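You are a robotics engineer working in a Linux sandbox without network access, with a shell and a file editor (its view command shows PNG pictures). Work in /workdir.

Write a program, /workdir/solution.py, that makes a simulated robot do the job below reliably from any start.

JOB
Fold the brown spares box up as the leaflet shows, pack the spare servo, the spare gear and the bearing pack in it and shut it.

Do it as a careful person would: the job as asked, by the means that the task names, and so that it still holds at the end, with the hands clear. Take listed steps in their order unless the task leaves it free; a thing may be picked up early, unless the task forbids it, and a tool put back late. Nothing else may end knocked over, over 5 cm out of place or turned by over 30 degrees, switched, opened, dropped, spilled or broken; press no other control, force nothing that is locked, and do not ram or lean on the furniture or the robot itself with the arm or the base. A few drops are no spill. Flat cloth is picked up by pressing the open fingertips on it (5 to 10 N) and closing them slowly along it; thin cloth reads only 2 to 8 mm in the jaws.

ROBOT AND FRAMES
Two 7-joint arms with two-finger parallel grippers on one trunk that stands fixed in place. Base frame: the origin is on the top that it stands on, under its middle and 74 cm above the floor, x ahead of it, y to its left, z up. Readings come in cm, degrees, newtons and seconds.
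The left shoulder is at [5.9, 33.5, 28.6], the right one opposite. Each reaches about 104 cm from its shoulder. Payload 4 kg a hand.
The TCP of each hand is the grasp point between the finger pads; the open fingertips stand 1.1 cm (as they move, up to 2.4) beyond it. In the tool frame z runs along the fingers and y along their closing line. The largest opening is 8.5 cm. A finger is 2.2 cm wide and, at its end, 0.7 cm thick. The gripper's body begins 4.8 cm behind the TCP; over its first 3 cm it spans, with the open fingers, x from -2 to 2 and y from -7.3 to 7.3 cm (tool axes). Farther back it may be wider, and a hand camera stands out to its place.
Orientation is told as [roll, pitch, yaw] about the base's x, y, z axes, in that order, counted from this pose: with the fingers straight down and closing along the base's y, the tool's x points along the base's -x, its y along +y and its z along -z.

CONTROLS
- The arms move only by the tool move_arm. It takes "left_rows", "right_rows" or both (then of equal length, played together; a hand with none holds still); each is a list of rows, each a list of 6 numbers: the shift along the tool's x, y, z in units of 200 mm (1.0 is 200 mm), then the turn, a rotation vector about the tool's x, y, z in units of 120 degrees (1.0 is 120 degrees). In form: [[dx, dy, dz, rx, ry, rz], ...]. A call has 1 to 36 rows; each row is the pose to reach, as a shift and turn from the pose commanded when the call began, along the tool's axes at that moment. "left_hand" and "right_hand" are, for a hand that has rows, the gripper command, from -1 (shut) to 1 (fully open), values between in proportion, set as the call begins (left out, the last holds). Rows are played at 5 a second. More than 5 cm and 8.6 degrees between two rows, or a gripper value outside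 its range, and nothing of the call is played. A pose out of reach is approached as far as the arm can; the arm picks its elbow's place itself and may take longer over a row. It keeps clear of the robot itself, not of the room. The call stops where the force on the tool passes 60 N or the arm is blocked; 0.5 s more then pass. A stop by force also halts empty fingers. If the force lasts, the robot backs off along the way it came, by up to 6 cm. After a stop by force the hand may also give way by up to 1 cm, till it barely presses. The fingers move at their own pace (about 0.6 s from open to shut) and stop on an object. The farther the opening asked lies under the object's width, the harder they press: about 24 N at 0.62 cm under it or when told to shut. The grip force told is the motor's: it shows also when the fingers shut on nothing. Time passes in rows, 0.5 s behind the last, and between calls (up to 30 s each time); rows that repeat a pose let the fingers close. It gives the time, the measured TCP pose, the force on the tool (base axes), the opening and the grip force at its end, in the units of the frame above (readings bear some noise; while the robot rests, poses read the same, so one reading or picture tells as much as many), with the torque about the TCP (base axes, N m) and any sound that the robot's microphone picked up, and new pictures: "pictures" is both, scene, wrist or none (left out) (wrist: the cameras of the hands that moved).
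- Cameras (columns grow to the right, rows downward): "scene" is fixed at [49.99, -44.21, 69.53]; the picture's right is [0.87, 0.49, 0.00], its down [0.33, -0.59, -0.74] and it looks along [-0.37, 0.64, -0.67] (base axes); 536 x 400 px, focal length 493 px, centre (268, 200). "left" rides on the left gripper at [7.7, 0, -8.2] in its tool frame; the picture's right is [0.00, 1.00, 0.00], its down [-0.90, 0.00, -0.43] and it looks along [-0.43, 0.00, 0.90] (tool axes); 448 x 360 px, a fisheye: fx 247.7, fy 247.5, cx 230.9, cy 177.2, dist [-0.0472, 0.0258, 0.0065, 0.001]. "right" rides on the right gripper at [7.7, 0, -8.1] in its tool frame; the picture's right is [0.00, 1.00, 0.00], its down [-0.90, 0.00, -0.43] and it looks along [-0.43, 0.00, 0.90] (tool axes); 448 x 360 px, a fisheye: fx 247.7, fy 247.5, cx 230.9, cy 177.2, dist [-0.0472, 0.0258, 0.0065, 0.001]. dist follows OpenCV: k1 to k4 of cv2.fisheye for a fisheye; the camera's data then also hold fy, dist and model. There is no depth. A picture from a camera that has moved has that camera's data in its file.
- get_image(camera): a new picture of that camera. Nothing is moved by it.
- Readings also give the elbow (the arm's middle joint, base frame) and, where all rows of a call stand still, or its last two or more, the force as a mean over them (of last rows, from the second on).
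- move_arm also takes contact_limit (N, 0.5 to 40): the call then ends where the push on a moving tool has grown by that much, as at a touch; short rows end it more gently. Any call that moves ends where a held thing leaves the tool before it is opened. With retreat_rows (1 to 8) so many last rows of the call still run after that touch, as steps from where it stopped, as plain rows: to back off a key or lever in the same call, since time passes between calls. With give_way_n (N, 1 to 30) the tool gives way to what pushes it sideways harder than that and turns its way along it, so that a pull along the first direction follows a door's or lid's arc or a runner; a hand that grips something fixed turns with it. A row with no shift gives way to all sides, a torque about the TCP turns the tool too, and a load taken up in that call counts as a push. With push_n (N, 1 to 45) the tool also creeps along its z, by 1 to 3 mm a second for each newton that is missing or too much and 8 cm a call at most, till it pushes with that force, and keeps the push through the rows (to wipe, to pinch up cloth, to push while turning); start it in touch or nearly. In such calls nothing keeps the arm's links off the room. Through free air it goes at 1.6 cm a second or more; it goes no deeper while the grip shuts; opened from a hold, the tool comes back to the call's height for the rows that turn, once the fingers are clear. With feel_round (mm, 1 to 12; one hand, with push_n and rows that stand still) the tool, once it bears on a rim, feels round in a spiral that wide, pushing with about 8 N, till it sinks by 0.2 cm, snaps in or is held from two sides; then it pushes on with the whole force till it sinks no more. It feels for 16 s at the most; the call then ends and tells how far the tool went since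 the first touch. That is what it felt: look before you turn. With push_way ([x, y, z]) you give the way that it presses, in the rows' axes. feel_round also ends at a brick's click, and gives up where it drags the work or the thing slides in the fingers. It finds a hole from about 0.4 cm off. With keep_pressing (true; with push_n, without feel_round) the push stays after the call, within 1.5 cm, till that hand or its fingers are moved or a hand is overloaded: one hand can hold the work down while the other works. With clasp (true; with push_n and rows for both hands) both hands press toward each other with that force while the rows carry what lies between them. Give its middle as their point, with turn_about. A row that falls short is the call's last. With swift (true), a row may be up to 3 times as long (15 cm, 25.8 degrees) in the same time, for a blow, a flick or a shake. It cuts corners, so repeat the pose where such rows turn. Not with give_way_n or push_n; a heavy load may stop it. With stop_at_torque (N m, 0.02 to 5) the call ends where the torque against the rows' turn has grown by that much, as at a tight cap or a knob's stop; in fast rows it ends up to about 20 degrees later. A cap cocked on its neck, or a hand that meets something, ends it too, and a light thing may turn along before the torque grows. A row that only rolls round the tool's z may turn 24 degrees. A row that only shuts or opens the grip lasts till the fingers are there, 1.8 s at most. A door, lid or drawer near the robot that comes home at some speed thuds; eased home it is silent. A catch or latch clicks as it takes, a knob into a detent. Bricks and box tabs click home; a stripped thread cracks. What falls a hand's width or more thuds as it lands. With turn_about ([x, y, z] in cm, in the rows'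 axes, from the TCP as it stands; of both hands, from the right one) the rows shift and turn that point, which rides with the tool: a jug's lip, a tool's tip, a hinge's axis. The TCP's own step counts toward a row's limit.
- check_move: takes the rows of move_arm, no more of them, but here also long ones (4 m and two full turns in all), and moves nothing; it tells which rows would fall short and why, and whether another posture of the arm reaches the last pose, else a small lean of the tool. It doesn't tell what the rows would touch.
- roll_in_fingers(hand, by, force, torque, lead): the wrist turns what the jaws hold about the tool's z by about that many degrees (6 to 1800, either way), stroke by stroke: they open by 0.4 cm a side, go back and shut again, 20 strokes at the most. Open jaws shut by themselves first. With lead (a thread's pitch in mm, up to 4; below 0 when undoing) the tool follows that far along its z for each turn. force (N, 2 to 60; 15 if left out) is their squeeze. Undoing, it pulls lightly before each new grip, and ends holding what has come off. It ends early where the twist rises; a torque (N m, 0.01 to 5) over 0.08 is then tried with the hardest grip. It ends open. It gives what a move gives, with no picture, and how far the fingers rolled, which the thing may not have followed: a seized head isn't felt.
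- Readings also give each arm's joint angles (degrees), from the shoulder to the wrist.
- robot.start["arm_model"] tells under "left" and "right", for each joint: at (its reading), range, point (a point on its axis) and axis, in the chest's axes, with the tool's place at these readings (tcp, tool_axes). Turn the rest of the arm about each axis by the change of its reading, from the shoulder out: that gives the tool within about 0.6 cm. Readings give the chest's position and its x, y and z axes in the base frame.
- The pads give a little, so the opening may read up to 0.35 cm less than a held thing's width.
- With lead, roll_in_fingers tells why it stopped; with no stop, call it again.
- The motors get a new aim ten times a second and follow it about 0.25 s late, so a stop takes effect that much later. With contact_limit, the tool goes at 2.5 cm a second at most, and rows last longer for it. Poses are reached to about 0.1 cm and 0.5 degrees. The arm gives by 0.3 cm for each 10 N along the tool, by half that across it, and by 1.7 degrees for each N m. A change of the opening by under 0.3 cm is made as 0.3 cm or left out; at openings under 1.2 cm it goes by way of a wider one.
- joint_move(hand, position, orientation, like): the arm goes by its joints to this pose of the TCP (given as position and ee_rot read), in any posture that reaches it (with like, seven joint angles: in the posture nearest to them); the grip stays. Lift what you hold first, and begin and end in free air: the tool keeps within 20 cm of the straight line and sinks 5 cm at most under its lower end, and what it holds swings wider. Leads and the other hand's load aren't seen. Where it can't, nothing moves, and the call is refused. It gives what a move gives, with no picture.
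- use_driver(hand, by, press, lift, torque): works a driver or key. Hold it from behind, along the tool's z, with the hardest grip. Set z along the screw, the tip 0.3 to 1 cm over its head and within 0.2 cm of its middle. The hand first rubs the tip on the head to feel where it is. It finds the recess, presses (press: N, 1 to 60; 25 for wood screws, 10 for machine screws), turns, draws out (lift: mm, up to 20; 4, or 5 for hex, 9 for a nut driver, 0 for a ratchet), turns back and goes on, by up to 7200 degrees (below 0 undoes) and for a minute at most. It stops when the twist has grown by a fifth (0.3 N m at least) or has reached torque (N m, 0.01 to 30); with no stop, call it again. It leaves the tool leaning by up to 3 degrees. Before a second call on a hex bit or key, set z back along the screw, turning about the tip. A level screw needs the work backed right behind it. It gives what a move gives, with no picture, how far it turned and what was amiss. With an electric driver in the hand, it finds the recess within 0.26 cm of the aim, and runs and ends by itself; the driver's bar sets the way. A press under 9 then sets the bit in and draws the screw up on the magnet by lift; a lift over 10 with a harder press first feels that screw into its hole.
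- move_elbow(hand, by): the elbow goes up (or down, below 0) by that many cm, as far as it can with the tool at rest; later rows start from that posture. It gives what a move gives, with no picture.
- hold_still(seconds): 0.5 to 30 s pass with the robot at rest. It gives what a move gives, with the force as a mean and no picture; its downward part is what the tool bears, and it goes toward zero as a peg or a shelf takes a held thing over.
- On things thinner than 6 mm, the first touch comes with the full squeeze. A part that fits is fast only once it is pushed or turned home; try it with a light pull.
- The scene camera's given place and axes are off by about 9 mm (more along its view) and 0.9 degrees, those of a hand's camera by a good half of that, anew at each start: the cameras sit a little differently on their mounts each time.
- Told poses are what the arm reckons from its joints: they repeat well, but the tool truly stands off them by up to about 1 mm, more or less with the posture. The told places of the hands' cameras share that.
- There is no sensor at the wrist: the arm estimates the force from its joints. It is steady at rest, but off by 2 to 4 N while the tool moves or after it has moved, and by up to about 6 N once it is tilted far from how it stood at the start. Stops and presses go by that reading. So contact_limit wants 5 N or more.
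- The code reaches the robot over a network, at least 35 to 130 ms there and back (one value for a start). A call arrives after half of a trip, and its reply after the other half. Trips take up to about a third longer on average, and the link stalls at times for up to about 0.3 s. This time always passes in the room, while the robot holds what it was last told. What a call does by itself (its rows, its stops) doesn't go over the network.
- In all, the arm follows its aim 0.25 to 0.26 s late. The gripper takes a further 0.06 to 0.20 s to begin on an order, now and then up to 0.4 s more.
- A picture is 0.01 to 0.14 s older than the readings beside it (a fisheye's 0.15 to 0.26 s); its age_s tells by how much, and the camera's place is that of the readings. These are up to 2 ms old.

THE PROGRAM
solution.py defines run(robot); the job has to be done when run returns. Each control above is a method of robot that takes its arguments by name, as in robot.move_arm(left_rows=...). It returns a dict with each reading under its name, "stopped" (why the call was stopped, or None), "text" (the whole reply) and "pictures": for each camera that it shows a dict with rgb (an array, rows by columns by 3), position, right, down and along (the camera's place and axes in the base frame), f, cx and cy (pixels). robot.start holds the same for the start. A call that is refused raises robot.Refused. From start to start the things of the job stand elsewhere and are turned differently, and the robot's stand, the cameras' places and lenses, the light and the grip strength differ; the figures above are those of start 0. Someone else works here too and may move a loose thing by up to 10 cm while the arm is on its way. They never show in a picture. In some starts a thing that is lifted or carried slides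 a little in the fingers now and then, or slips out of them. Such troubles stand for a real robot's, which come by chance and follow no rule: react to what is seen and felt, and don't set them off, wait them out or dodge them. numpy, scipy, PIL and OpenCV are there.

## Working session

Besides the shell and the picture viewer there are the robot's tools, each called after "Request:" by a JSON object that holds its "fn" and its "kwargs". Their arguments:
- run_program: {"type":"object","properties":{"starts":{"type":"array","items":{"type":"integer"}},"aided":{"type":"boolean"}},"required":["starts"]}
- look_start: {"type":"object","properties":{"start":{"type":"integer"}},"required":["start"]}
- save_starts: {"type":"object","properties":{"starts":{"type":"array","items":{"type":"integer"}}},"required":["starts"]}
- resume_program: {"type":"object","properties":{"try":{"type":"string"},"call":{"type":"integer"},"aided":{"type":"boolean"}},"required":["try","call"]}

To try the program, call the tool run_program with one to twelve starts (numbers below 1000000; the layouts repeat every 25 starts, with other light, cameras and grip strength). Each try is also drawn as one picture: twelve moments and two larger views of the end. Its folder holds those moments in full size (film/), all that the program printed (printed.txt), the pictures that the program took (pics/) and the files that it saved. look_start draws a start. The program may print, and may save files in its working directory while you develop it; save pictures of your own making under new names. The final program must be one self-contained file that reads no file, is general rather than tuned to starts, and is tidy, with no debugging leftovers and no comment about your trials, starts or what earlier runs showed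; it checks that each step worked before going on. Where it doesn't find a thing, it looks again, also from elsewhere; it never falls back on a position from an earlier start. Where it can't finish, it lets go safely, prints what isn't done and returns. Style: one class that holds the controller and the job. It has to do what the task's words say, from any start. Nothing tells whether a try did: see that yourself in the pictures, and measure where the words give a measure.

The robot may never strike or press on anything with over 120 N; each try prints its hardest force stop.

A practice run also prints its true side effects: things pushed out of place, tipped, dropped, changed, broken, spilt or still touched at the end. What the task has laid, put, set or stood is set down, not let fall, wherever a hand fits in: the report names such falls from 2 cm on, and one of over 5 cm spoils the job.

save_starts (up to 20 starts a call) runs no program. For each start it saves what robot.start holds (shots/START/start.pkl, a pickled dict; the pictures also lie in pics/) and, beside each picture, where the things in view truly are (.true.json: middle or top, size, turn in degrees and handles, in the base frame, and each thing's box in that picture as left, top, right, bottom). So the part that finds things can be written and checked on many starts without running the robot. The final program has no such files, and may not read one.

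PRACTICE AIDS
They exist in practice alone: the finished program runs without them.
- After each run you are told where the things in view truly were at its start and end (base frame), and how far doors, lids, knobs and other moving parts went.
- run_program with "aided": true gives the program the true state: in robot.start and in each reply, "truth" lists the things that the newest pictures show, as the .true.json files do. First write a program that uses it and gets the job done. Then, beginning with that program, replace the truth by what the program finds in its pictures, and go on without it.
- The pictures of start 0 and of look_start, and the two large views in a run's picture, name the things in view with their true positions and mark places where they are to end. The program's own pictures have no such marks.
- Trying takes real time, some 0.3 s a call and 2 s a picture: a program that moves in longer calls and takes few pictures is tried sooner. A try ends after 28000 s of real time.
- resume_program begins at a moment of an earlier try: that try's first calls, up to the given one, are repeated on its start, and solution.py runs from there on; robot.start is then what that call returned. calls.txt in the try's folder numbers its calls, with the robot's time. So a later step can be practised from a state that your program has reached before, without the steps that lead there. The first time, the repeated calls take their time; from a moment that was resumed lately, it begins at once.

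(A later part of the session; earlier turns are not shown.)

```bash
cd /workdir && cat src/a_geom.py src/b_moves.py
```

```text
"""Fold the spares box, pack the servo, the gear and the bearing pack in it, and shut it.

Lengths are in cm, angles in degrees, forces in newtons.  The box frame has its origin under the
middle of the box's floor, x toward the right side wall, y toward the lid and z up.
"""
from types import SimpleNamespace

import cv2
import numpy as np
from scipy.ndimage import map_coordinates
from scipy.optimize import least_squares
from scipy.spatial.distance import cdist
from scipy.spatial.transform import Rotation

HANDS = ("left", "right")
CAMERAS = (*HANDS, "scene")
OTHER = {"left": "right", "right": "left"}
X, Y, Z = np.eye(3)

# ------------------------------------------------------------------------------------ the robot
TOOL_DOWN = np.diag([-1.0, 1.0, -1.0])
SHOULDER = {"left": np.array([6.0, 33.0, 28.58]), "right": np.array([6.0, -33.0, 28.58])}
UPPER_ARM, FOREARM, WRIST = 42.08, 31.43, 30.95
# The arm is planned with its elbow upright, which leaves six joints.
JOINT_LOW = np.array([-150.0, -40.0, 8.0, -130.0, 10.0, -165.0])
JOINT_HIGH = np.array([150.0, 120.0, 143.0, 130.0, 114.0, 165.0])
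JOINT_LEVER = np.array([0.8, 0.9, 0.7, 0.4, 0.5, 0.25])    # about how far a degree of each moves the hand
JOINT_SIGN = {"left": np.array([-1, 1, 1, 1, 1, 1]), "right": np.array([1, 1, 1, -1, 1, -1])}
TIP = 2.38                                  # shut fingertips, beyond the TCP
LENS = np.array([7.7, 0.0, -8.15])          # the hand camera in the tool frame
LENS_AXES = np.array([[0.0, 1.0, 0.0], [-0.902, 0.0, -0.431], [-0.431, 0.0, 0.902]])
# The fixed parts of the robot, as capsules: one end, the other end, radius.
POSTS = [((6, 33, 0), (6, 33, 29), 5.2), ((6, -33, 0), (6, -33, 29), 5.2), ((0, 0, 0), (0, 0, 3), 5.3),
         ((-7, 0, 9.5), (5.5, 0, 9.5), 3.0), ((0, 0, 10), (-13, 0, 80), 2.0)]
FINGER_BALLS = 4                            # how many of an arm's balls are its fingers
HAND_MARGIN = (5.0, 2.5)                    # what the two arms should keep apart, and must

# How far a camera may sit off its told place and axes.
MOUNT_ERROR = {"scene": [0.7, 0.7, 1.2, 0.7, 0.7, 0.7], "left": [0.35] * 6, "right": [0.35] * 6}
EASEL_SLOPE = 0.57                          # how far the leaflet leans back for each cm of height
TABLE_COLOUR = np.array([83.0, 128.0, 117.0])
# The level of the table top, in cells of 1 cm.
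GROUND = np.stack(np.meshgrid(np.arange(-70.0, 110.0), np.arange(-110.0, 110.0), [0.0], indexing="ij"), -1)[:, :, 0]

# ------------------------------------------------------------------------------------ the items
# patch: length, width and heights of the coloured part; grips: azimuth of the jaws -> width between
# them; slot: its place on the box's floor.
ITEMS = {"spare servo": SimpleNamespace(patch=(3.6, 2.2, [2.0]), grips={90: 3.7}, slot=(-4.7, -1.5)),
         "spare gear": SimpleNamespace(patch=(5.0, 5.0, [0.0, 1.2]), grips=dict.fromkeys(range(0, 180, 30), 5.0),
                                       slot=(0.0, 3.2)),
         "bearing pack": SimpleNamespace(patch=(5.6, 4.0, [0.0, 2.1]), grips={90: 4.0, 0: 5.6}, slot=(4.7, -1.5))}
ITEM_RADIUS = 3.4

# -------------------------------------------------------------------------------------- the box
CARD = 0.3
BRACE = np.array([0.0, 0.31, -0.951])       # the way to press on the front wall's top


def _mirrored(outline):
    return outline + [(-x, y) for x, y in outline[::-1]]


def _panels():
    """The flat blank: name -> (parent, a point of the crease, outward direction, outline)."""
    panels = {
        "floor": (None, None, None, _mirrored([(9.65, -7.65), (9.65, 7.65)])),
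        "front wall": ("floor", (0, -7.65), -Y, _mirrored([(9.8, -12.46), (9.8, -7.65)])),
        "wall top": ("front wall", (0, -12.46), -Y, _mirrored([(9.8, -13.09), (9.8, -12.46)])),
        "inner wall": ("wall top", (0, -13.09), -Y, _mirrored([(9.1, -17.7), (9.45, -13.09)])),
        "back wall": ("floor", (0, 7.65), Y, _mirrored([(9.8, 7.65), (9.8, 12.47)])),
        "lid": ("back wall", (0, 12.47), Y, _mirrored([(9.35, 12.47), (9.35, 26.79)])),
        "lid flap": ("lid", (0, 26.79), Y, _mirrored([(8.8, 26.79), (7.65, 30.7)])),
    }
    for side, s in (("right", 1), ("left", -1)):
        for name, parent, crease, outward, outline in (
                ("side", "floor", (9.65, 0), s * X, [(9.65, -7.33), (14.45, -7.33), (14.45, 7.33), (9.65, 7.33)]),
                ("front ear", side + " side", (12, -7.33), -Y,
                 [(10, -13.3), (13.3, -13.3), (14.3, -11.4), (14.3, -7.33), (10, -7.33)]),
                ("back ear", side + " side", (12, 7.33), Y,
                 [(10, 7.33), (14.3, 7.33), (14.3, 10.8), (13.4, 12.85), (10, 12.85)]),
                ("lid wing", "lid", (9.2, 20), s * X,
                 [(9.2, 13.0), (10.8, 13.4), (12.1, 14.4), (12.95, 15.7), (13.25, 17.3), (13.25, 24.5), (9.2, 26.0)])):
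            panels[f"{side} {name}"] = (parent, (s * crease[0], crease[1]), outward,
                                        [(s * x, y) for x, y in outline[::s]])
    return panels


PANELS = _panels()

# The steps of the folding, each named after its crease; those of one stage go in any order.
STAGES = [["right side", "left side"], ["right front ear", "left front ear", "right back ear", "left back ear"],
          ["inner wall"], ["front wall"], ["wall top"], ["right lid wing", "left lid wing", "lid flap"],
          ["back wall"], ["lid"]]
# The angles to which the card springs back after each step.
OUTCOME = {**{name: {name: 85.0} for name in STAGES[0]}, **{name: {name: 93.0} for name in STAGES[1]},
           "inner wall": {"inner wall": 68.0}, "front wall": {"front wall": 50.0, "inner wall": 35.0},
           "wall top": dict.fromkeys(["front wall", "wall top", "inner wall", *STAGES[0], *STAGES[1][:2]], 90.0),
           "right lid wing": {"right lid wing": 93.0}, "left lid wing": {"left lid wing": 93.0},
           "lid flap": {"lid flap": 46.0}, "back wall": {"back wall": 39.0, "lid": 10.0},
           "lid": dict.fromkeys(["back wall", "lid", "lid flap", *STAGES[1][2:]], 90.0)}
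# Those to which it springs back where the tabs have not caught.
SETBACK = {"wall top": {"front wall": 52.0, "wall top": 39.0, "inner wall": 72.0}}
# A step has worked if these creases stay at these angles or more.
ENOUGH = {**{name: {name: 74.0} for name in STAGES[0]}, **{name: {name: 82.0} for name in STAGES[1]},
          "inner wall": {"inner wall": 52.0}, "front wall": {"front wall": 35.0, "inner wall": 10.0},
          "wall top": {"front wall": 78.0}, "right lid wing": {"right lid wing": 84.0},
          "left lid wing": {"left lid wing": 84.0}, "lid flap": {"lid flap": 28.0},
          "back wall": {"back wall": 25.0, "lid": -10.0}, "lid": {"back wall": 80.0, "lid": 82.0}}
FAIR_COST = 8.0                             # a step that costs less is worth doing without moving the box
# Panels that are lifted by their edge: where on the crease, their width, and how far they are overbent.
CREASES = {"right side": ((9.65, 0.0), 4.8, 141.0), "left side": ((-9.65, 0.0), 4.8, 141.0),
           "inner wall": ((0.0, -13.09), 4.61, 130.0), "lid flap": ((0.0, 26.79), 3.91, 100.0),
           "right lid wing": ((9.2, 21.0), 4.05, 159.0), "left lid wing": ((-9.2, 21.0), 4.05, 159.0)}


# ------------------------------------------------------------------------------------- geometry
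def unit(v):
    v = np.asarray(v, float)
    return v / np.maximum(np.linalg.norm(v, axis=-1, keepdims=True), 1e-12)


def wrap(angle):
    return (angle + 180.0) % 360.0 - 180.0


def heading(azimuth):
    a = np.radians(azimuth)
    return np.stack([np.cos(a), np.sin(a), np.zeros_like(a)], -1)


def azimuth_of(v):
    return np.degrees(np.arctan2(v[..., 1], v[..., 0]))


def dot(a, b):
    return np.einsum("...i,...i", a, b)


def spin(axis, angle):
    """Rotation matrices about unit axes; both arguments broadcast."""
    vector = np.asarray(axis, float) * np.radians(np.asarray(angle, float))[..., None]
    return Rotation.from_rotvec(vector.reshape(-1, 3)).as_matrix().reshape(vector.shape[:-1] + (3, 3))


def tool_turn(camera, tilt=0.0, lean=0.0):
    """Fingers down, the camera toward one azimuth, the wrist leaning by tilt toward another."""
    return spin(heading(np.asarray(lean) + 90.0), tilt) @ spin(Z, np.asarray(camera) + 180.0) @ TOOL_DOWN


def to_world(pose, points):
    """A thing's own points in the base frame; its pose is (x, y, yaw).  Both arguments broadcast."""
    (x0, y0, yaw), (x, y, z) = (np.moveaxis(np.asarray(v, float), -1, 0) for v in (pose, points))
    cos, sin = np.cos(np.radians(yaw)), np.sin(np.radians(yaw))
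    return np.stack(np.broadcast_arrays(x0 + cos * x - sin * y, y0 + sin * x + cos * y, z), -1)


def to_local(pose, points):
    return (np.asarray(points, float) - [pose[0], pose[1], 0.0]) @ spin(Z, pose[2])


def fold(angles):
    """Each panel's (rotation, shift) from the flat blank into the box frame."""
    placed = {}
    for name, (parent, crease, outward, _) in PANELS.items():
        if parent is None:
            placed[name] = (np.eye(3), np.zeros(3))
            continue
        rot, shift = placed[parent]
        a = np.radians(angles.get(name, 0.0))
        turn = (np.eye(3) + np.sin(a) * (np.outer(Z, outward) - np.outer(outward, Z))
                + (np.cos(a) - 1) * (np.outer(Z, Z) + np.outer(outward, outward)))
        pivot = np.array([*crease, CARD / 2])
        placed[name] = (rot @ turn, rot @ (pivot - turn @ pivot) + shift)
    return placed


def on_panel(angles, name, x, y, z=CARD / 2):
    """Where a point of the flat blank lies in the box frame."""
    rot, shift = fold(angles)[name]
    return rot @ [x, y, z] + shift


def card_distance(points, angles):
    """Distance from box-frame points to the nearest panel that stands off the table."""
    best = np.full(points.shape[:-1], 99.0)
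    for name, (rot, shift) in fold(angles).items():
        outline = np.array(PANELS[name][3])
        if (outline @ rot[2, :2] + shift[2]).max() > 1.0:
            low, high = np.append(outline.min(0), 0.0), np.append(outline.max(0), CARD)
            flat = (points - shift) @ rot
            best = np.minimum(best, np.linalg.norm(flat - np.clip(flat, low, high), axis=-1))
    return best


def segment_distance(points, a, b):
    a, b = np.asarray(a, float), np.asarray(b, float)
    t = np.clip((points - a) @ (b - a) / ((b - a) @ (b - a)), 0.0, 1.0)
    return np.linalg.norm(points - a - t[..., None] * (b - a), axis=-1)


def arm_joints(hand, position, turn):
    """Inverse kinematics; broadcasts over poses."""
    d = position - WRIST * turn[..., 2] - SHOULDER[hand]
    span = np.sqrt(dot(d, d))
    lift = np.arccos(np.clip((UPPER_ARM ** 2 + span ** 2 - FOREARM ** 2) / (2 * UPPER_ARM * span), -1, 1))
    bend = np.arccos(np.clip((span ** 2 - UPPER_ARM ** 2 - FOREARM ** 2) / (2 * UPPER_ARM * FOREARM), -1, 1))
    swing, pitch = np.arctan2(d[..., 1], d[..., 0]), np.arccos(d[..., 2] / span) - lift
    out = heading(np.degrees(swing))
    side = out[..., [1, 0, 2]] * [-1, 1, 0]
    sin, cos = np.sin(pitch + bend)[..., None], np.cos(pitch + bend)[..., None]
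    forearm, under = sin * out + cos * Z, cos * out - sin * Z
    x, y, z = np.moveaxis(turn, -1, 0)
    return np.degrees(np.stack([swing, pitch, bend, np.arctan2(dot(side, z), dot(under, z)),
                                np.arccos(np.clip(dot(forearm, z), -1, 1)),
                                np.arctan2(-dot(forearm, y), dot(forearm, x))], -1))


def elbow_place(hand, joints):
    pitch = np.radians(joints[..., 1:2])
    return SHOULDER[hand] + UPPER_ARM * (heading(joints[..., 0]) * np.sin(pitch) + Z * np.cos(pitch))


def arm_pose(hand, joints):
    """Forward kinematics; broadcasts over joint sets."""
    forearm = spin(Z, joints[..., 0]) @ spin(Y, joints[..., 1] + joints[..., 2])
    turn = forearm @ spin(Z, joints[..., 3]) @ spin(Y, joints[..., 4]) @ spin(Z, joints[..., 5] + 180.0)
    return elbow_place(hand, joints) + FOREARM * forearm[..., 2] + WRIST * turn[..., 2], turn


def joint_room(joints):
    return np.minimum(joints - JOINT_LOW, JOINT_HIGH - joints).min(-1)


def tip_length(opening):
    return float(np.interp(opening, [0, 2.1, 4.2, 6.4, 8.5], [TIP, 2.40, 2.21, 1.79, 1.07]))


def hand_balls(position, turn, opening=0.0):
    """The hand as balls, fingers first: centres and radii."""
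    half, tip, part = opening / 2, tip_length(opening), opening / 8.5
    pairs = [(half + 0.3, tip - 1.1, 1.1), (half + 0.3, tip - 2.9, 1.15), (half + 1.4, tip - 4.9, 1.5),
             (3.2 + 3.2 * part, -4.0 - 1.6 * part, 1.5), (5.0 + 1.4 * part, -5.9 - 2.2 * part, 1.6),
             (1.0 + 1.6 * part, -5.2, 1.9), (2.0, -7.6, 2.7)]
    balls = [(0, s * y, z, r) for y, z, r in pairs for s in (1, -1)]
    balls += [(-4, 0, -10, 2.6), (8.3, 0, -9.8, 2.2), (5.3, 0, -11.5, 1.3),
              (6.3, 2.8, -15.2, 2.3), (6.3, -2.8, -15.2, 2.3), (6.3, 0, -15.2, 2.3),
              (0, 0, -12, 4.1), (0, 0, -15.5, 4.1), (0, 0, -19, 4.1), (0, 0, -23, 4.3), (0, 0, -27, 4.7),
              (0, 0, -WRIST, 5.5)]
    balls = np.array(balls, float)
    return position[..., None, :] + balls[:, :3] @ np.swapaxes(turn, -1, -2), balls[:, 3]


def arm_balls(hand, position, turn, opening=0.0, elbow=None):
    """The hand, the forearm and the upper arm as balls."""
    centres, radii = hand_balls(position, turn, opening)
    if elbow is None:
        elbow = elbow_place(hand, arm_joints(hand, position, turn))
    wrist, elbow = centres[..., -1:, :], elbow[..., None, :]
    fore = wrist + np.linspace(0.2, 1, 5)[:, None] * (elbow - wrist)
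    upper = elbow + np.linspace(0.16, 0.64, 4)[:, None] * (SHOULDER[hand] - elbow)
    return np.concatenate([centres, fore, upper], -2), np.concatenate([radii, [4.8] * 4, [6.0], [5.2] * 4])


def post_balls():
    balls = [(np.array(a) + t * (np.array(b) - a), radius) for a, b, radius in POSTS
             for t in np.linspace(0, 1, int(np.linalg.norm(np.array(b) - a) / radius) + 2)]
    return np.array([centre for centre, _ in balls]), np.array([radius for _, radius in balls])


def ball_gap(a, b):
    """The least gap between two sets of balls; leading axes broadcast."""
    square = dot(a[0], a[0])[..., :, None] + dot(b[0], b[0])[..., None, :] - 2 * a[0] @ np.swapaxes(b[0], -1, -2)
    return (np.sqrt(np.abs(square)) - a[1][:, None] - b[1]).min((-1, -2))


def leaflet_distance(pose, points):
    """Distance to the leaflet, an easel that faces along its -y."""
    x, y, z = np.moveaxis(to_local(pose, points), -1, 0)
    before = (EASEL_SLOPE * z - y - 9.65) / np.hypot(1.0, EASEL_SLOPE)
    outside = np.stack([np.abs(x) - 21.0, np.maximum(np.maximum(y - 9.65, z - 26.5), before)], -1)
    return np.linalg.norm(np.maximum(outside, 0.0), axis=-1) + np.minimum(outside.max(-1), 0.0)


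def room_distances(leaflet, walls):
    """How far each cell over GROUND is from the leaflet, the walls and the robot's posts.

    The lowest level leaves the posts out, since flat card can lie under them.
    """
    levels = []
    for z in range(80):
< truncated lines 291-305 >
...e variants that keep the hand off the card.

    places[i, j] and turns[i, j] are the tool's pose for variant i at point j, and states[j] the
    creases there.  The hand's first `touching` balls are meant to meet the card; `margin` is what
    the others should keep, and must keep.  Planning looks at the points listed in `samples`.
    """
    openings = np.broadcast_to(openings, len(states))
    turns = np.broadcast_to(turns if turns.ndim == 4 else turns[:, None], places.shape + (3,))
    gaps = []
    for j, state in enumerate(states):
        centres, radii = hand_balls(places[:, j], turns[:, j], openings[j])
        gaps.append((card_distance(centres[:, touching:], state) - radii[touching:]).min(-1))
    cost = cost + shortfall(np.min(gaps, 0), *margin)
    keep = np.isfinite(cost)
    if samples is None:
        samples = [0, 0, *np.linspace(1, len(states) - 1, 5).astype(int)]
    return SimpleNamespace(turns=turns[keep], places=places[keep], cost=cost[keep], states=states,
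                           openings=openings, samples=samples)


def leanings(cameras, tilts, leans):
    """Every combination as tool orientations, with its tilt."""
    combos = np.array([(camera, tilt, lean) for camera in cameras for tilt in tilts
                       for lean in (leans if tilt else leans[:1])], float)
    return tool_turn(*combos.T), combos[:, 1]


def on_tips(turns, tips, length=TIP):
    """The TCP's places for each orientation, such that the lowest corner of the fingertips is level with tips."""
    sag = 1.1 * np.abs(turns[:, 2, 0]) + 0.6 * np.abs(turns[:, 2, 1])
    return tips + (sag[:, None] * Z - length * turns[..., 2])[:, None]


def finger_reach(turns, normal):
    """How far the shut fingertips stand out from their axis along a direction."""
    x, y = np.abs(turns[..., 0] @ normal), np.abs(turns[..., 1] @ normal)
    return np.maximum(1.1 * x + 0.6 * y, 0.6 * x + 1.1 * y)


def hold_stroke(states, spots):
    """Press the shut fingers on one of some spots of a flat panel."""
    turns, tilts = leanings(range(0, 360, 60), [0, 20, 35], range(0, 360, 45))
    heights = CARD + np.array([6.0, 3.0] + [0.0] * len(states))
    places = np.concatenate([on_tips(turns, [x, y, 0.0] + heights[:, None] * Z) for x, y in spots])
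    return make_stroke(np.tile(turns, (len(spots), 1, 1)), places, [states[0]] * 2 + states,
                       np.tile(0.04 * np.abs(tilts - 15), len(spots)), samples=[0, -1], touching=0, margin=(2.0, 0.6))


def crease_stroke(angles, name):
    """Lift a flat panel by its edge with the shut fingers and swing it over.

    The fingers are aimed inside the edge's arc, so that they bear on the edge and friction lifts it.
    """
    hinge, length, top = CREASES[name]
    outward = PANELS[name][2]
    azimuth = azimuth_of(outward)
    turns, tilts = leanings([azimuth, azimuth + 180], [0, 12, 24, 33], [azimuth + 90, azimuth - 90])
    swing = np.array([0, 0, 0, *np.arange(0.0, 15.0, 2.5), *np.arange(15.0, top, 5.0), top])
    radius = length - np.interp(swing, [0, 30, 75], [0.6, 0.75, 1.0])
    skin = np.interp(swing, [45, 90], [0.0, CARD / 2])
    sin, cos = np.sin(np.radians(swing)), np.cos(np.radians(swing))
    out = np.concatenate([[length + 0.8] * 2, radius * cos + skin * sin]) + 1.1
    up = np.concatenate([[6.0, 0.0], radius * sin + skin * (1 - cos)])
    tips = np.array([*hinge, 0.0]) + out[:, None] * outward + up[:, None] * Z
    return make_stroke(turns, on_tips(turns, tips), [{**angles, name: a} for a in [0, 0, *swing]], 0.15 * tilts)


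def ear_stroke(angles, name):
    """Sweep an ear inward with the shut fingers, low down and near its end.

    The wrist leans only away from the crease: else the fingers would bear on the ear's top edge,
    and the side wall would fold in its stead.
    """
    side, end = (1 if name.startswith("right") else -1), PANELS[name][2]
    turns, tilts = leanings(range(0, 360, 45), [0, 15, 28], [azimuth_of(end)])
    hinge = np.array([9.75 * side, 7.33 * end[1], 1.0])
    swing = np.array([-24, -24, *np.arange(-10.0, 155.0, 10.0), 158])
    places = []
    for a in np.radians(swing):
        along, normal = end * np.cos(a) - side * X * np.sin(a), end * np.sin(a) + side * X * np.cos(a)
        offset = finger_reach(turns, normal) + CARD / 2
        places.append(hinge + 4.2 * along + offset[:, None] * normal)
    places = on_tips(turns, np.stack(places, 1))
    places[:, 0] -= 5.5 * turns[..., 2]
    return make_stroke(turns, places, [{**angles, name: max(a, 0)} for a in swing], 0.15 * tilts)


def front_wall_stroke(angles):
    """Pinch the creased inner wall, keep it upright, and swing the front wall up by it."""
    turns, tilts = leanings([0, 180], [0, 12, 24], [0, 180])
    swing = np.array([0, *np.arange(0.0, 91.0, 6.0)])
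    tips = [0.0, -7.65, 1.7] + 5.44 * spin(-X, swing) @ -Y
    tips[0] += 5.5 * Z
    states = [angles] * 2 + [{**angles, "front wall": a, "inner wall": 90 - a} for a in swing[2:]]
    return make_stroke(turns, on_tips(turns, tips), states, 0.1 * tilts, openings=[7.0] * 2 + [0.0] * (len(swing) - 2))


def roll_path(angles):
    """Push the front wall up and roll the inner wall over the ears: the fingertips' places, and the creases.

    The first six places bring the front wall up: by the inner wall where that stands upright, and by
    friction on the ridge where it has been rolled over before.
    """
    states = [{**angles, "front wall": a} for a in np.linspace(min(angles["front wall"], 80.0), 90.0, 4)]
    if angles.get("wall top", 0.0) + angles["inner wall"] < 75:
        tips = [on_panel(state, "inner wall", 0.0, -16.2, 0.0) - 1.1 * Y for state in states]
        lead = np.array([[0.0, -2.0, 4.5], [0.0, -2.0, 0.6]])
        roll = [(-5.0, 6.8, 3, 65), (-3.0, 5.4, 6, 85), (-2.8, 4.3, 8, 95), (-3.0, 3.3, 15, 105), (-3.6, 2.6, 25, 112)]
    else:
        tips = [on_panel(state, "wall top", 0.0, -13.09, 0.0) - [0.0, 0.4, 0.3] for state in states]
        lead = np.array([[0.0, -2.0, 5.0], [0.0, -1.2, 0.2]])
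        roll = [(-5.3, 5.0, 40, 85), (-4.6, 4.2, 40, 92), (-4.2, 3.3, 40, 100)]
    tips, states = [*(tips[0] + lead), *tips], [angles, angles, *states]
    for y, z, top, inner in roll + [(-4.5, 2.2, 40, 116), (-5.2, 2.1, 50, 118), (-5.9, 2.1, 56, 120)]:
        if z < tips[5][2]:
            tips.append(np.array([0.0, y, z]))
            states.append({**states[5], "wall top": top, "inner wall": inner})
    return np.array(tips), states


def roll_stroke(angles):
    tips, states = roll_path(angles)
    turns, tilts = leanings([90, -90], [0, 12, 24], [0, 180])
    return make_stroke(turns, on_tips(turns, tips), states, 0.12 * tilts, samples=[0, 0, 1, 5, 7, 9, 11, 13])


def raise_stroke(angles):
    """Push on the lid's creased flap with the shut fingers: friction swings the back wall up."""
    swing = np.array([0, 0, 0, *np.arange(4.0, 101.0, 4.0)])
    lid = np.interp(swing, [0, 12, 40], [0.0, 6.0, 11.0])
    flap = np.interp(swing, [0, 8, 40], [88.0, 85.0, 68.0])
    states = [{**angles, "back wall": s - a, "lid": a, "lid flap": b} for s, a, b in zip(swing, lid, flap)]
    tips = np.array([on_panel(state, "lid flap", 0.0, 29.0, 0.0) for state in states]) + 1.1 * Y
    tips[:2] += [[0.0, 4.0, 5.0], [0.0, 4.0, 0.0]]
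    states[:2] = [angles, angles]
    turns, tilts = leanings([90, -90], [0, 12, 24], [0, 180])
    return make_stroke(turns, on_tips(turns, tips), states, 0.1 * tilts)


def shut_strokes(angles):
    """Shut the lid with two hands, point for point in step; `phases` names each point's part.

    The rear hand pushes the lid over while the front hand braces the front wall.  The front hand then
    takes the lid by its flap, the rear hand goes behind the back wall as a stop, and the front hand
    tucks the flap in and presses the lid home.
    """
    def state(lid, flap):
        return {**angles, "back wall": 90.0, "lid": lid, "lid flap": flap}

    def behind(creases):
        if creases["back wall"] + creases["lid"] < 90:
            return on_panel(creases, "lid", 0.0, 26.94, 0.0) - 2.9 * Z + 1.1 * Y
        return on_panel(creases, "lid", 0.0, 24.0, 0.0) + 1.1 * Y

    def on_flap(lid, flap):
        return on_panel(state(lid, flap), "lid flap", 0.0, 28.99, 0.0)

    first = angles["back wall"] + angles["lid"]
    swing = np.linspace(first, 151.0, 24)
    wall = np.minimum(swing - 10.0, 90.0)
    pushed = [{**angles, "back wall": w, "lid": s - w} for w, s in zip(wall, swing)]
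    start, slid, stop = behind({**angles, "back wall": angles["back wall"] - 15}), behind(pushed[-1]) + [0, 2.6, -1.5], [0, 8.9, 2.5]
    brace, held = np.array([0.0, -7.9, 5.1]), state(57.0, angles["lid flap"])
    tuck = [(64, 70), (65, 80), (66, 90), (68, 100), (69, 108), (72, 110), (75, 110), (77, 108)]
    tucked = state(77.0, 100.0)
    line = [("hover", angles, start + 6 * Z, brace - 6 * BRACE), ("brace", angles, start + 6 * Z, brace),
            ("push", angles, start, brace), *(("push", creases, behind(creases), brace) for creases in pushed),
            ("push", held, slid, brace),
            *(("unbrace", held, slid, point) for point in (brace + [0, -1, 1.5], brace + [0, -3.5, 3.5])),
            *(("reach", held, slid, point) for point in (brace + [0, -4, 8.5], on_flap(60, 44) + [0, -2, 2.5])),
            *(("take", state(*pair), slid, on_flap(*pair)) for pair in ((60, 44), (62, 55), (64, 64))),
            *(("stop", state(64, 64), point, on_flap(64, 64)) for point in (slid + [0, 2, 3], [0, 11, 12], [0, 10, 2.5], stop)),
            *(("tuck", state(*pair), stop, on_flap(*pair)) for pair in tuck),
            ("leave", tucked, stop, on_flap(77, 108) + [0, -1.5, 0.15]),
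            *(("over", tucked, stop, point) for point in (on_flap(77, 108) + [0, -3, 1.2], [0, -9, 11], [0, -3, 11], [0, -3, 8.5])),
            ("press", state(90.0, 90.0), stop, [0, -3, 5.3])]
    phases, states, rear, front = (list(part) for part in zip(*line))
    phases = np.array(phases)
    samples = [0, 1, 2, 12, 20, *np.flatnonzero(phases[1:] != phases[:-1])[2:], -1]

    turns, tilts = leanings([90, -90], [0, 15, 27], [0, 180, 90])
    rear = make_stroke(turns, np.array(rear) - TIP * turns[:, None, :, 2], states, 0.08 * tilts, samples=samples,
                       touching=FINGER_BALLS + 8)
    turns, tilts = leanings([90, -90], [0, 15, 27], [0, 180])
    braced = np.isin(phases, ["hover", "brace", "push", "unbrace"])
    turns = spin(X, np.where(braced, 28.0, 20.0)) @ turns[:, None]
    rear_edge = np.where(braced[:, None], 0.0, 1.1) * np.sign(turns[..., 1:2, 0]) * turns[..., 0]
    front = make_stroke(turns, np.array(front) - rear_edge - TIP * turns[..., 2], states, 0.08 * tilts, samples=samples)
    rear.phases = phases
    return rear, front


def step_strokes(name):
    """The strokes of the working and of the holding hand for a step, clear of all that is folded by then."""
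    angles = {}
    for stage in STAGES[:1 + next(n for n, stage in enumerate(STAGES) if name in stage)]:
        for other in stage:
            angles.update(OUTCOME[other] if other != name else {})
    if name == "lid":
        return shut_strokes(angles)
    if name in CREASES:
        work = crease_stroke(angles, name)
        middle = np.array([0.0, 21.0 if "lid" in name else 0.0])
        spots = middle - np.array([[0, 0], [4.5, 0], [3, 3], [3, -3]]) @ [PANELS[name][2][:2], PANELS[name][2][1::-1]]
    elif "ear" in name:
        work, spots = ear_stroke(angles, name), [(x, y) for x in (-4, 4) for y in (-3, 3, 10)]
    elif name == "back wall":
        work, spots = raise_stroke(angles), [(0, 0), (0, -2), (-3, 0), (3, 0)]
    elif name == "front wall":
        work, spots = front_wall_stroke(angles), [(0, 0), (0, 4), (-4, 3), (4, 3)]
    else:
        work, spots = roll_stroke(angles), [(0, 2.5), (0, 4.5), (-3, 4), (3, 4)]
    return work, hold_stroke([work.states[j] for j in work.samples[1:]], spots)


def make_step(name):
    """A step's two strokes, with what each pair of their variants costs for the hands being close."""
    work, hold = step_strokes(name)
    beside = np.array(hold.samples)[np.minimum(np.arange(len(work.samples)), len(hold.samples) - 1)]
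    holding = hand_balls(hold.places[:, beside], hold.turns[:, beside])
    gaps = [ball_gap(hand_balls(places[work.samples], turns[work.samples], work.openings.max()), holding).min(-1)
            for places, turns in zip(work.places, work.turns)]
    crowding = shortfall(np.array(gaps), *HAND_MARGIN)
    support = [[x, y, 0.0] for x in (-6.0, 6.0) for y in {"inner wall": [-15.0], "back wall": [22.0]}.get(name, [25.0] * ("lid " in name))]
    return SimpleNamespace(work=work, hold=hold, beside=beside, crowding=crowding, support=support,
                           least=(work.cost[:, None] + hold.cost + crowding).min())


def remaining(stages, done):
    return [rest for rest in ([name for name in stage if name not in done] for stage in stages) if rest]


def raised_sides(angles):
    return [s for s, name in ((1, "right side"), (-1, "left side")) if angles.get(name, 0.0) > 70]


def tow_stroke(angles):
    """Take hold of the box to slide it: pinch a side wall that is up, or else press on the flat floor."""
    sides = raised_sides(angles)
    if not sides:
        turns, tilts = leanings(range(0, 360, 45), [0, 20], range(0, 360, 90))
        places = on_tips(turns, [0.0, 6.0, CARD] + np.array([[5.0], [0.0]]) * Z)
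        return make_stroke(turns, places, [angles] * 2, 0.05 * tilts, samples=[0, 1])
    turns, tilts = leanings([90, -90], [0, 20, 35], [90, -90])
    spots = [np.array([[9.7 * s, y, 8.0], [9.7 * s, y, 2.6]]) for s in sides for y in (-3, 0, 3)]
    return make_stroke(np.tile(turns, (len(spots), 1, 1)), np.concatenate([on_tips(turns, tips) for tips in spots]),
                       [angles] * 2, np.tile(0.05 * tilts, len(spots)), openings=3.5, samples=[0, 1])


def grasp_stroke(name):
    """Come down on an item with the jaws level, in the item's own frame; `widths` are the jaws' on it."""
    turns, places, cost, widths = [], [], [], []
    for azimuth, width in ITEMS[name].grips.items():
        cameras = [azimuth + 90, azimuth - 90]
        group, tilts = leanings(cameras, [0, 15, 28, 40], cameras)
        turns.append(group)
        places.append(on_tips(group, np.array([[7.5], [0.35]]) * Z, tip_length(width)))
        cost.append(0.003 * tilts ** 2 + 0.5 * width - 1.5)
        widths += [width] * len(group)
    stroke = make_stroke(np.concatenate(turns), np.concatenate(places), [{}] * 2, np.concatenate(cost),
                         openings=min(max(widths) + 3.0, 8.5), samples=[0, 1])
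    stroke.widths = np.array(widths)
    return stroke


def view_stroke(height):
    """Hold the hand camera over a spot."""
    turns, tilts = leanings(range(0, 360, 30), [0, 25], range(0, 360, 60))
    places = height * Z - 0.65 * LENS[0] * turns[..., 0] * [1, 1, 0] - 0.7 * height * turns[..., 2] * [1, 1, 0]
    return make_stroke(turns, places[:, None], [{}], 0.06 * tilts, samples=[0])
```

```bash
cd /workdir && cat src/c_ctrl.py src/g_end.py
```

```text
class Unfinished(Exception):
    """A step that could not be done."""


class BoxPacker:
    """The controller of both arms, what is known of the table, and the job."""

    def __init__(self, robot):
        self.robot = robot
        self.reading = robot.start
        self.position, self.turn = {}, {}       # the poses last commanded
        for hand in HANDS:
            self.resync(hand)
        self.clicked = False                    # whether a click has been heard
        self.laden = None                       # the hand that carries an item
        self.gains, self.mounts = {}, {camera: np.zeros(6) for camera in CAMERAS}
        self.table = self.room = None           # the top's corners; the distances to what is fixed
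        self.pose = np.zeros(3)                 # the box's x, y and yaw
        self.angles = {}                        # its creases
        self.items, self.packed = {}, []        # name -> x, y, yaw; the names of those in the box
        self.steps = {name: make_step(name) for stage in STAGES for name in stage}
        self.grasps = {name: grasp_stroke(name) for name in ITEMS}
        self.done = []                          # the steps that are done
        self.plan = []                          # the steps to come, each with the box's pose for it
        self.random = np.random.default_rng(0)

    # ---------------------------------------------------------------------------- moving a hand
    def measured(self, hand):
        turn = Rotation.from_euler("xyz", self.reading[hand + "_ee_rot"], degrees=True).as_matrix()
        return np.array(self.reading[hand + "_position"], float), turn @ TOOL_DOWN

    def resync(self, hand):
        self.position[hand], self.turn[hand] = self.measured(hand)

    def opening(self, hand):
        return float(self.reading[hand + "_opening"])

    def force(self, hand):
        return np.array(self.reading[hand + "_wrist_force"], float)

    def wait(self, seconds):
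        self.reading = self.robot.hold_still(seconds=seconds)

    def play(self, hand, poses, opening=None, **options):
        """Run the hand through poses.  Returns why it stopped early, or None."""
        poses = list(poses)
        poses[:1] = self.line((self.position[hand], self.turn[hand]), poses[0], 4.8)
        if opening is not None:
            options[hand + "_hand"] = float(np.clip(opening / 4.25 - 1.0, -1.0, 1.0))
        while poses:
            batch, start, turn = poses[:36], self.position[hand], self.turn[hand]
            rows = [[*(turn.T @ (p - start) / 20.0), *(Rotation.from_matrix(turn.T @ r).as_rotvec(degrees=True) / 120.0)]
                    for p, r in batch]
            self.reading = self.robot.move_arm(**{hand + "_rows": np.array(rows).tolist()}, **options)
            stopped = self.reading["stopped"]
            self.clicked |= "click" in self.reading["text"]
            short = "out of reach" in self.reading["text"] and len(self.line(self.measured(hand), batch[-1], 0.5)) > 1
            if stopped or short:
                self.resync(hand)
                return stopped or "out of reach"
            self.position[hand], self.turn[hand] = batch[-1]
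            poses = poses[36:]
        return None

    def line(self, start, end, step=4.0):
        """Poses along a straight line between two poses, without the first."""
        twist = Rotation.from_matrix(start[1].T @ end[1]).as_rotvec()
        count = int(max(1, np.ceil(np.linalg.norm(end[0] - start[0]) / step),
                        np.ceil(np.degrees(np.linalg.norm(twist)) / 7.5)))
        return [(start[0] + (end[0] - start[0]) * t, start[1] @ Rotation.from_rotvec(twist * t).as_matrix())
                for t in np.arange(1, count + 1) / count]

    def follow(self, hand, places, turns=None, step=4.0, **options):
        """Move through places in straight lines."""
        poses = [(self.position[hand], self.turn[hand])]
        turns = np.broadcast_to(self.turn[hand] if turns is None else turns, (len(places), 3, 3))
        for place, turn in zip(places, turns):
            poses += self.line(poses[-1], (np.asarray(place, float), turn), step)
        return self.play(hand, poses[1:], **options)

    def shift(self, hand, by, **options):
        return self.follow(hand, [self.position[hand] + by], **options)

    def grip(self, hand, opening):
        self.play(hand, [(self.position[hand], self.turn[hand])] * 4, opening=opening)

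    def touch(self, hand, by, limit=5.0, step=0.15):
        """Move until something is felt.  Returns whether it was."""
        return bool(self.shift(hand, np.asarray(by, float), step=step, contact_limit=limit))

    def push(self, hand, force, way, shifts, **options):
        """Push one way with a force while going through shifts, one for each row."""
        poses = [(self.position[hand] + shift, self.turn[hand]) for shift in shifts]
        self.play(hand, poses, push_n=force, push_way=(self.turn[hand].T @ way).tolist(), **options)
        self.resync(hand)

    def take_hold(self, hand, place, way, force):
        """Come down on the card and keep pressing while the other hand works."""
        self.follow(hand, [place - 0.8 * way])
        if not self.touch(hand, 1.8 * way):
            raise Unfinished("the card was not felt under the holding hand")
        self.push(hand, force, way, np.zeros((8, 3)), keep_pressing=True)

    def let_go(self, hand, way=Z, rise=6.0):
        """End a press and draw back."""
        for _ in range(3):
            if not self.shift(hand, 2.0 * way, step=0.5):
                break
        self.resync(hand)
        self.shift(hand, rise * way)

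    # ------------------------------------------------------------------------------- clearances
    def room_distance(self, points):
        cells = np.clip((points - GROUND[0, 0] + 0.5).astype(int), 0, np.array(self.room.shape) - 1)
        return self.room[cells[..., 0], cells[..., 1], cells[..., 2]]

    def room_gap(self, balls):
        """How far an arm's balls keep from what is fixed; the fingers may touch the table."""
        centres, radii = balls
        gap = self.room_distance(centres)
        gap[..., FINGER_BALLS:] = np.minimum(gap, centres[..., 2] + 1.0)[..., FINGER_BALLS:]
        return (gap - radii).min(-1)

    def loose_gap(self, balls, besides=None):
        """How far balls keep from the box and the items."""
        centres, radii = balls
        gap = card_distance(to_local(self.pose, centres), self.angles)
        for x, y, _ in (pose for name, pose in self.items.items() if name != besides):
            beside = np.maximum(np.linalg.norm(centres[..., :2] - [x, y], axis=-1) - 0.9 * ITEM_RADIUS, 0.0)
            gap = np.minimum(gap, np.hypot(beside, np.maximum(centres[..., 2] - 2.4, 0.0)))
        return (gap - radii).min(-1)

    def standing_balls(self, hand):
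        return arm_balls(hand, *self.measured(hand), self.opening(hand), np.array(self.reading[hand + "_elbow"]))

    def arm_gap(self, hand, position, turn, opening):
        """How far an arm would keep from the other one as that stands."""
        return ball_gap(arm_balls(hand, position, turn, opening), self.standing_balls(OTHER[hand]))

    def free_gap(self, hand, position, turn, opening, load=None):
        """How far an arm in free air, with the item that it holds, keeps from everything."""
        centres, radii = arm_balls(hand, position, turn, opening)
        if load:
            rim = heading(np.arange(0.0, 360.0, 45.0)) * (ITEM_RADIUS - 1.0) + 1.2 * Z
            centres = np.concatenate([centres, position[..., None, :] + rim @ np.swapaxes(turn, -1, -2)], -2)
            radii = np.append(radii, [1.4] * len(rim))
        balls = (centres, radii)
        return np.min([self.room_gap(balls), self.loose_gap(balls, load), (centres[..., 2] - radii).min(-1) - 0.5,
                       ball_gap(balls, self.standing_balls(OTHER[hand]))], 0)

    def route(self, hand, start, goal, opening, load):
        """Joint sets from start to goal that keep clear of everything, or None."""
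        def clear_part(a, b):
            """The joint sets on the way from a to b, up to the first that comes too close."""
            joints = np.linspace(a, b, int(np.abs(b - a) @ JOINT_LEVER / 1.5) + 2)
            places, turns = arm_pose(hand, joints)
            near = np.linalg.norm(places[:, None] - ends, axis=-1) + np.abs(joints[:, None] - [start, goal]).max(-1) / 8
            wanted = np.minimum(3.0, (end_gaps - 0.4 + 0.15 * near).min(-1))
            wrist = dot(places - WRIST * turns[..., 2] - SHOULDER[hand], heading(joints[:, 0]))
            clear = (self.free_gap(hand, places, turns, opening, load) >= wanted) & (wrist > np.minimum(near.min(-1), 12.0))
            return joints[:len(joints) if clear.all() else np.argmin(clear)]

        def joined(a, b):
            part = clear_part(a, b)
            return len(part) and np.allclose(part[-1], b)

        def nearest(tree, joints):
            return tree[np.argmin(np.abs([way[-1] for way in tree] - joints) @ JOINT_LEVER)]

        ends, end_turns = arm_pose(hand, np.array([start, goal]))
        end_gaps = self.free_gap(hand, ends, end_turns, opening, load)
        trees, stops = ([[start]], [[goal]]), [start, goal]
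        for attempt in range(2500):
            if attempt == 0 and joined(start, goal):
                break
            side = attempt % 2
            if attempt < 8 or self.random.random() < 0.4:
                offset = self.random.normal(0, min(attempt // 8, 8), 3) + (5.0 + 6.0 * (attempt // 2 % 4)) * Z
                target = arm_joints(hand, ends[side] + offset, end_turns[side])
            else:
                low, high = np.sort([start, goal], 0) + np.outer([-1, 1], [30, 60, 60, 30, 40, 30])
                target = self.random.uniform(low, high)
            way = nearest(trees[side], target)
            part = clear_part(way[-1], np.clip(target, JOINT_LOW + 3, JOINT_HIGH - 3))
            if len(part) > 2:
                trees[side].append([*way, part[-2]])
                halves = [nearest(tree, part[-2]) for tree in trees]
                if joined(halves[0][-1], halves[1][-1]):
                    stops = halves[0] + halves[1][::-1]
                    break
        else:
            return None
        joints = [start]
        while len(stops) > 1:
            stops = stops[next((n for n in range(len(stops) - 1, 1, -1) if joined(stops[0], stops[n])), 1):]
            joints += list(np.linspace(joints[-1], stops[0], int(np.abs(stops[0] - joints[-1]) @ JOINT_LEVER / 1.5) + 2)[1:])
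        return np.array(joints)

    def posture(self, hand):
        """The arm's six planned joints as they read, and how far its elbow is swung aside."""
        angles = np.array(self.reading[hand + "_joint angles"], float)
        return np.delete(angles, 2) * JOINT_SIGN[hand], angles[2]

    def settle_posture(self, hand, position, turn):
        like = np.insert(arm_joints(hand, position, turn) * JOINT_SIGN[hand], 2, 0.0)
        orientation = Rotation.from_matrix(turn @ TOOL_DOWN.T).as_euler("xyz", degrees=True)
        try:
            self.reading = self.robot.joint_move(hand=hand, position=position.tolist(),
                                                 orientation=orientation.tolist(), like=like.tolist())
        except self.robot.Refused:
            return False
        self.resync(hand)
        return True

    def travel(self, hand, position, turn, opening=None, load=None):
        """Go through free air to a pose."""
        position = np.asarray(position, float)
        start = arm_joints(hand, self.position[hand], self.turn[hand])
        width = self.opening(hand) if opening is None else max(opening, self.opening(hand))
        joints = self.route(hand, start, arm_joints(hand, position, turn), width, load)
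        if joints is None:
            raise Unfinished(f"the {hand} arm finds no clear way")
        poses = [(self.position[hand], self.turn[hand])]
        dense = list(zip(*arm_pose(hand, joints))) + [(position, turn)]
        for here, ahead in zip(dense, dense[1:] + [None]):
            if ahead is None or len(self.line(poses[-1], ahead, 4.5)) > 1:
                poses += self.line(poses[-1], here, 4.5)
        stopped = self.play(hand, poses[1:], opening=opening)
        if stopped:
            raise Unfinished(f"the {hand} arm was stopped on its way ({stopped})")
        self.resync(hand)
        self.follow(hand, [position], turn)

    def park(self, hand):
        """Take an arm up and away from the box."""
        side = np.sign(SHOULDER[hand][1])
        azimuths, reaches = (grid.ravel() for grid in np.meshgrid(side * np.arange(-40.0, 121.0, 20.0), [32.0, 42.0]))
        places = SHOULDER[hand] * [1, 1, 0] + reaches[:, None] * heading(azimuths) + 30 * Z
        turns = tool_turn(azimuths)
        away = np.linalg.norm(places[:, :2] - self.pose[:2], axis=-1)
        cost = 5.0 * shortfall(self.free_gap(hand, places, turns, 8.5), 4.0, 1.0) - np.minimum(away, 50.0) + 0.08 * np.abs(azimuths)
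        self.travel(hand, places[np.argmin(cost)], turns[np.argmin(cost)])

    def make_room(self, hand, places, turns):
        """Park the other arm if it stands in the way of these poses."""
        if self.arm_gap(hand, places, turns, 8.5).min() < 5.0:
            self.park(OTHER[hand])

    def go(self, hand, position, turn, opening=None, load=None):
        """Travel to a pose, and get the other arm out of the way if need be."""
        if self.arm_gap(hand, position, turn, self.opening(hand)) < 2.0:
            self.park(OTHER[hand])
        try:
            self.travel(hand, position, turn, opening, load)
        except Unfinished:
            self.park(OTHER[hand])
            self.travel(hand, position, turn, opening, load)

    def withdraw(self):
        """Set down what is carried, let go of the card, and lift the hands off."""
        for hand in HANDS:
            self.resync(hand)
            if hand == self.laden:
                self.touch(hand, (1.5 - self.position[hand][2]) * Z, limit=8.0, step=0.5)
            if hand == self.laden or 0.12 < self.opening(hand) < 0.8:
                self.grip(hand, min(self.opening(hand) + 1.5, 8.5))
        for hand in sorted(HANDS, key=lambda hand: -self.position[hand][2]):
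            self.shift(hand, max(18.0 - self.position[hand][2], 0.0) * Z, contact_limit=15.0)

    def run(self):
        try:
            self.do_job()
        except (Unfinished, self.robot.Refused) as trouble:
            unfolded = [f"fold the {name}" for stage in remaining(STAGES, self.done) for name in stage]
            unpacked = [f"pack the {name}" for name in ITEMS if name not in self.packed]
            print(f"Stopped: {trouble}.  Not done: {', '.join(unfolded + unpacked) or 'clear the hands'}.")
            self.withdraw()
        else:
            print("The box is folded, packed and shut.")


def run(robot):
    BoxPacker(robot).run()
```

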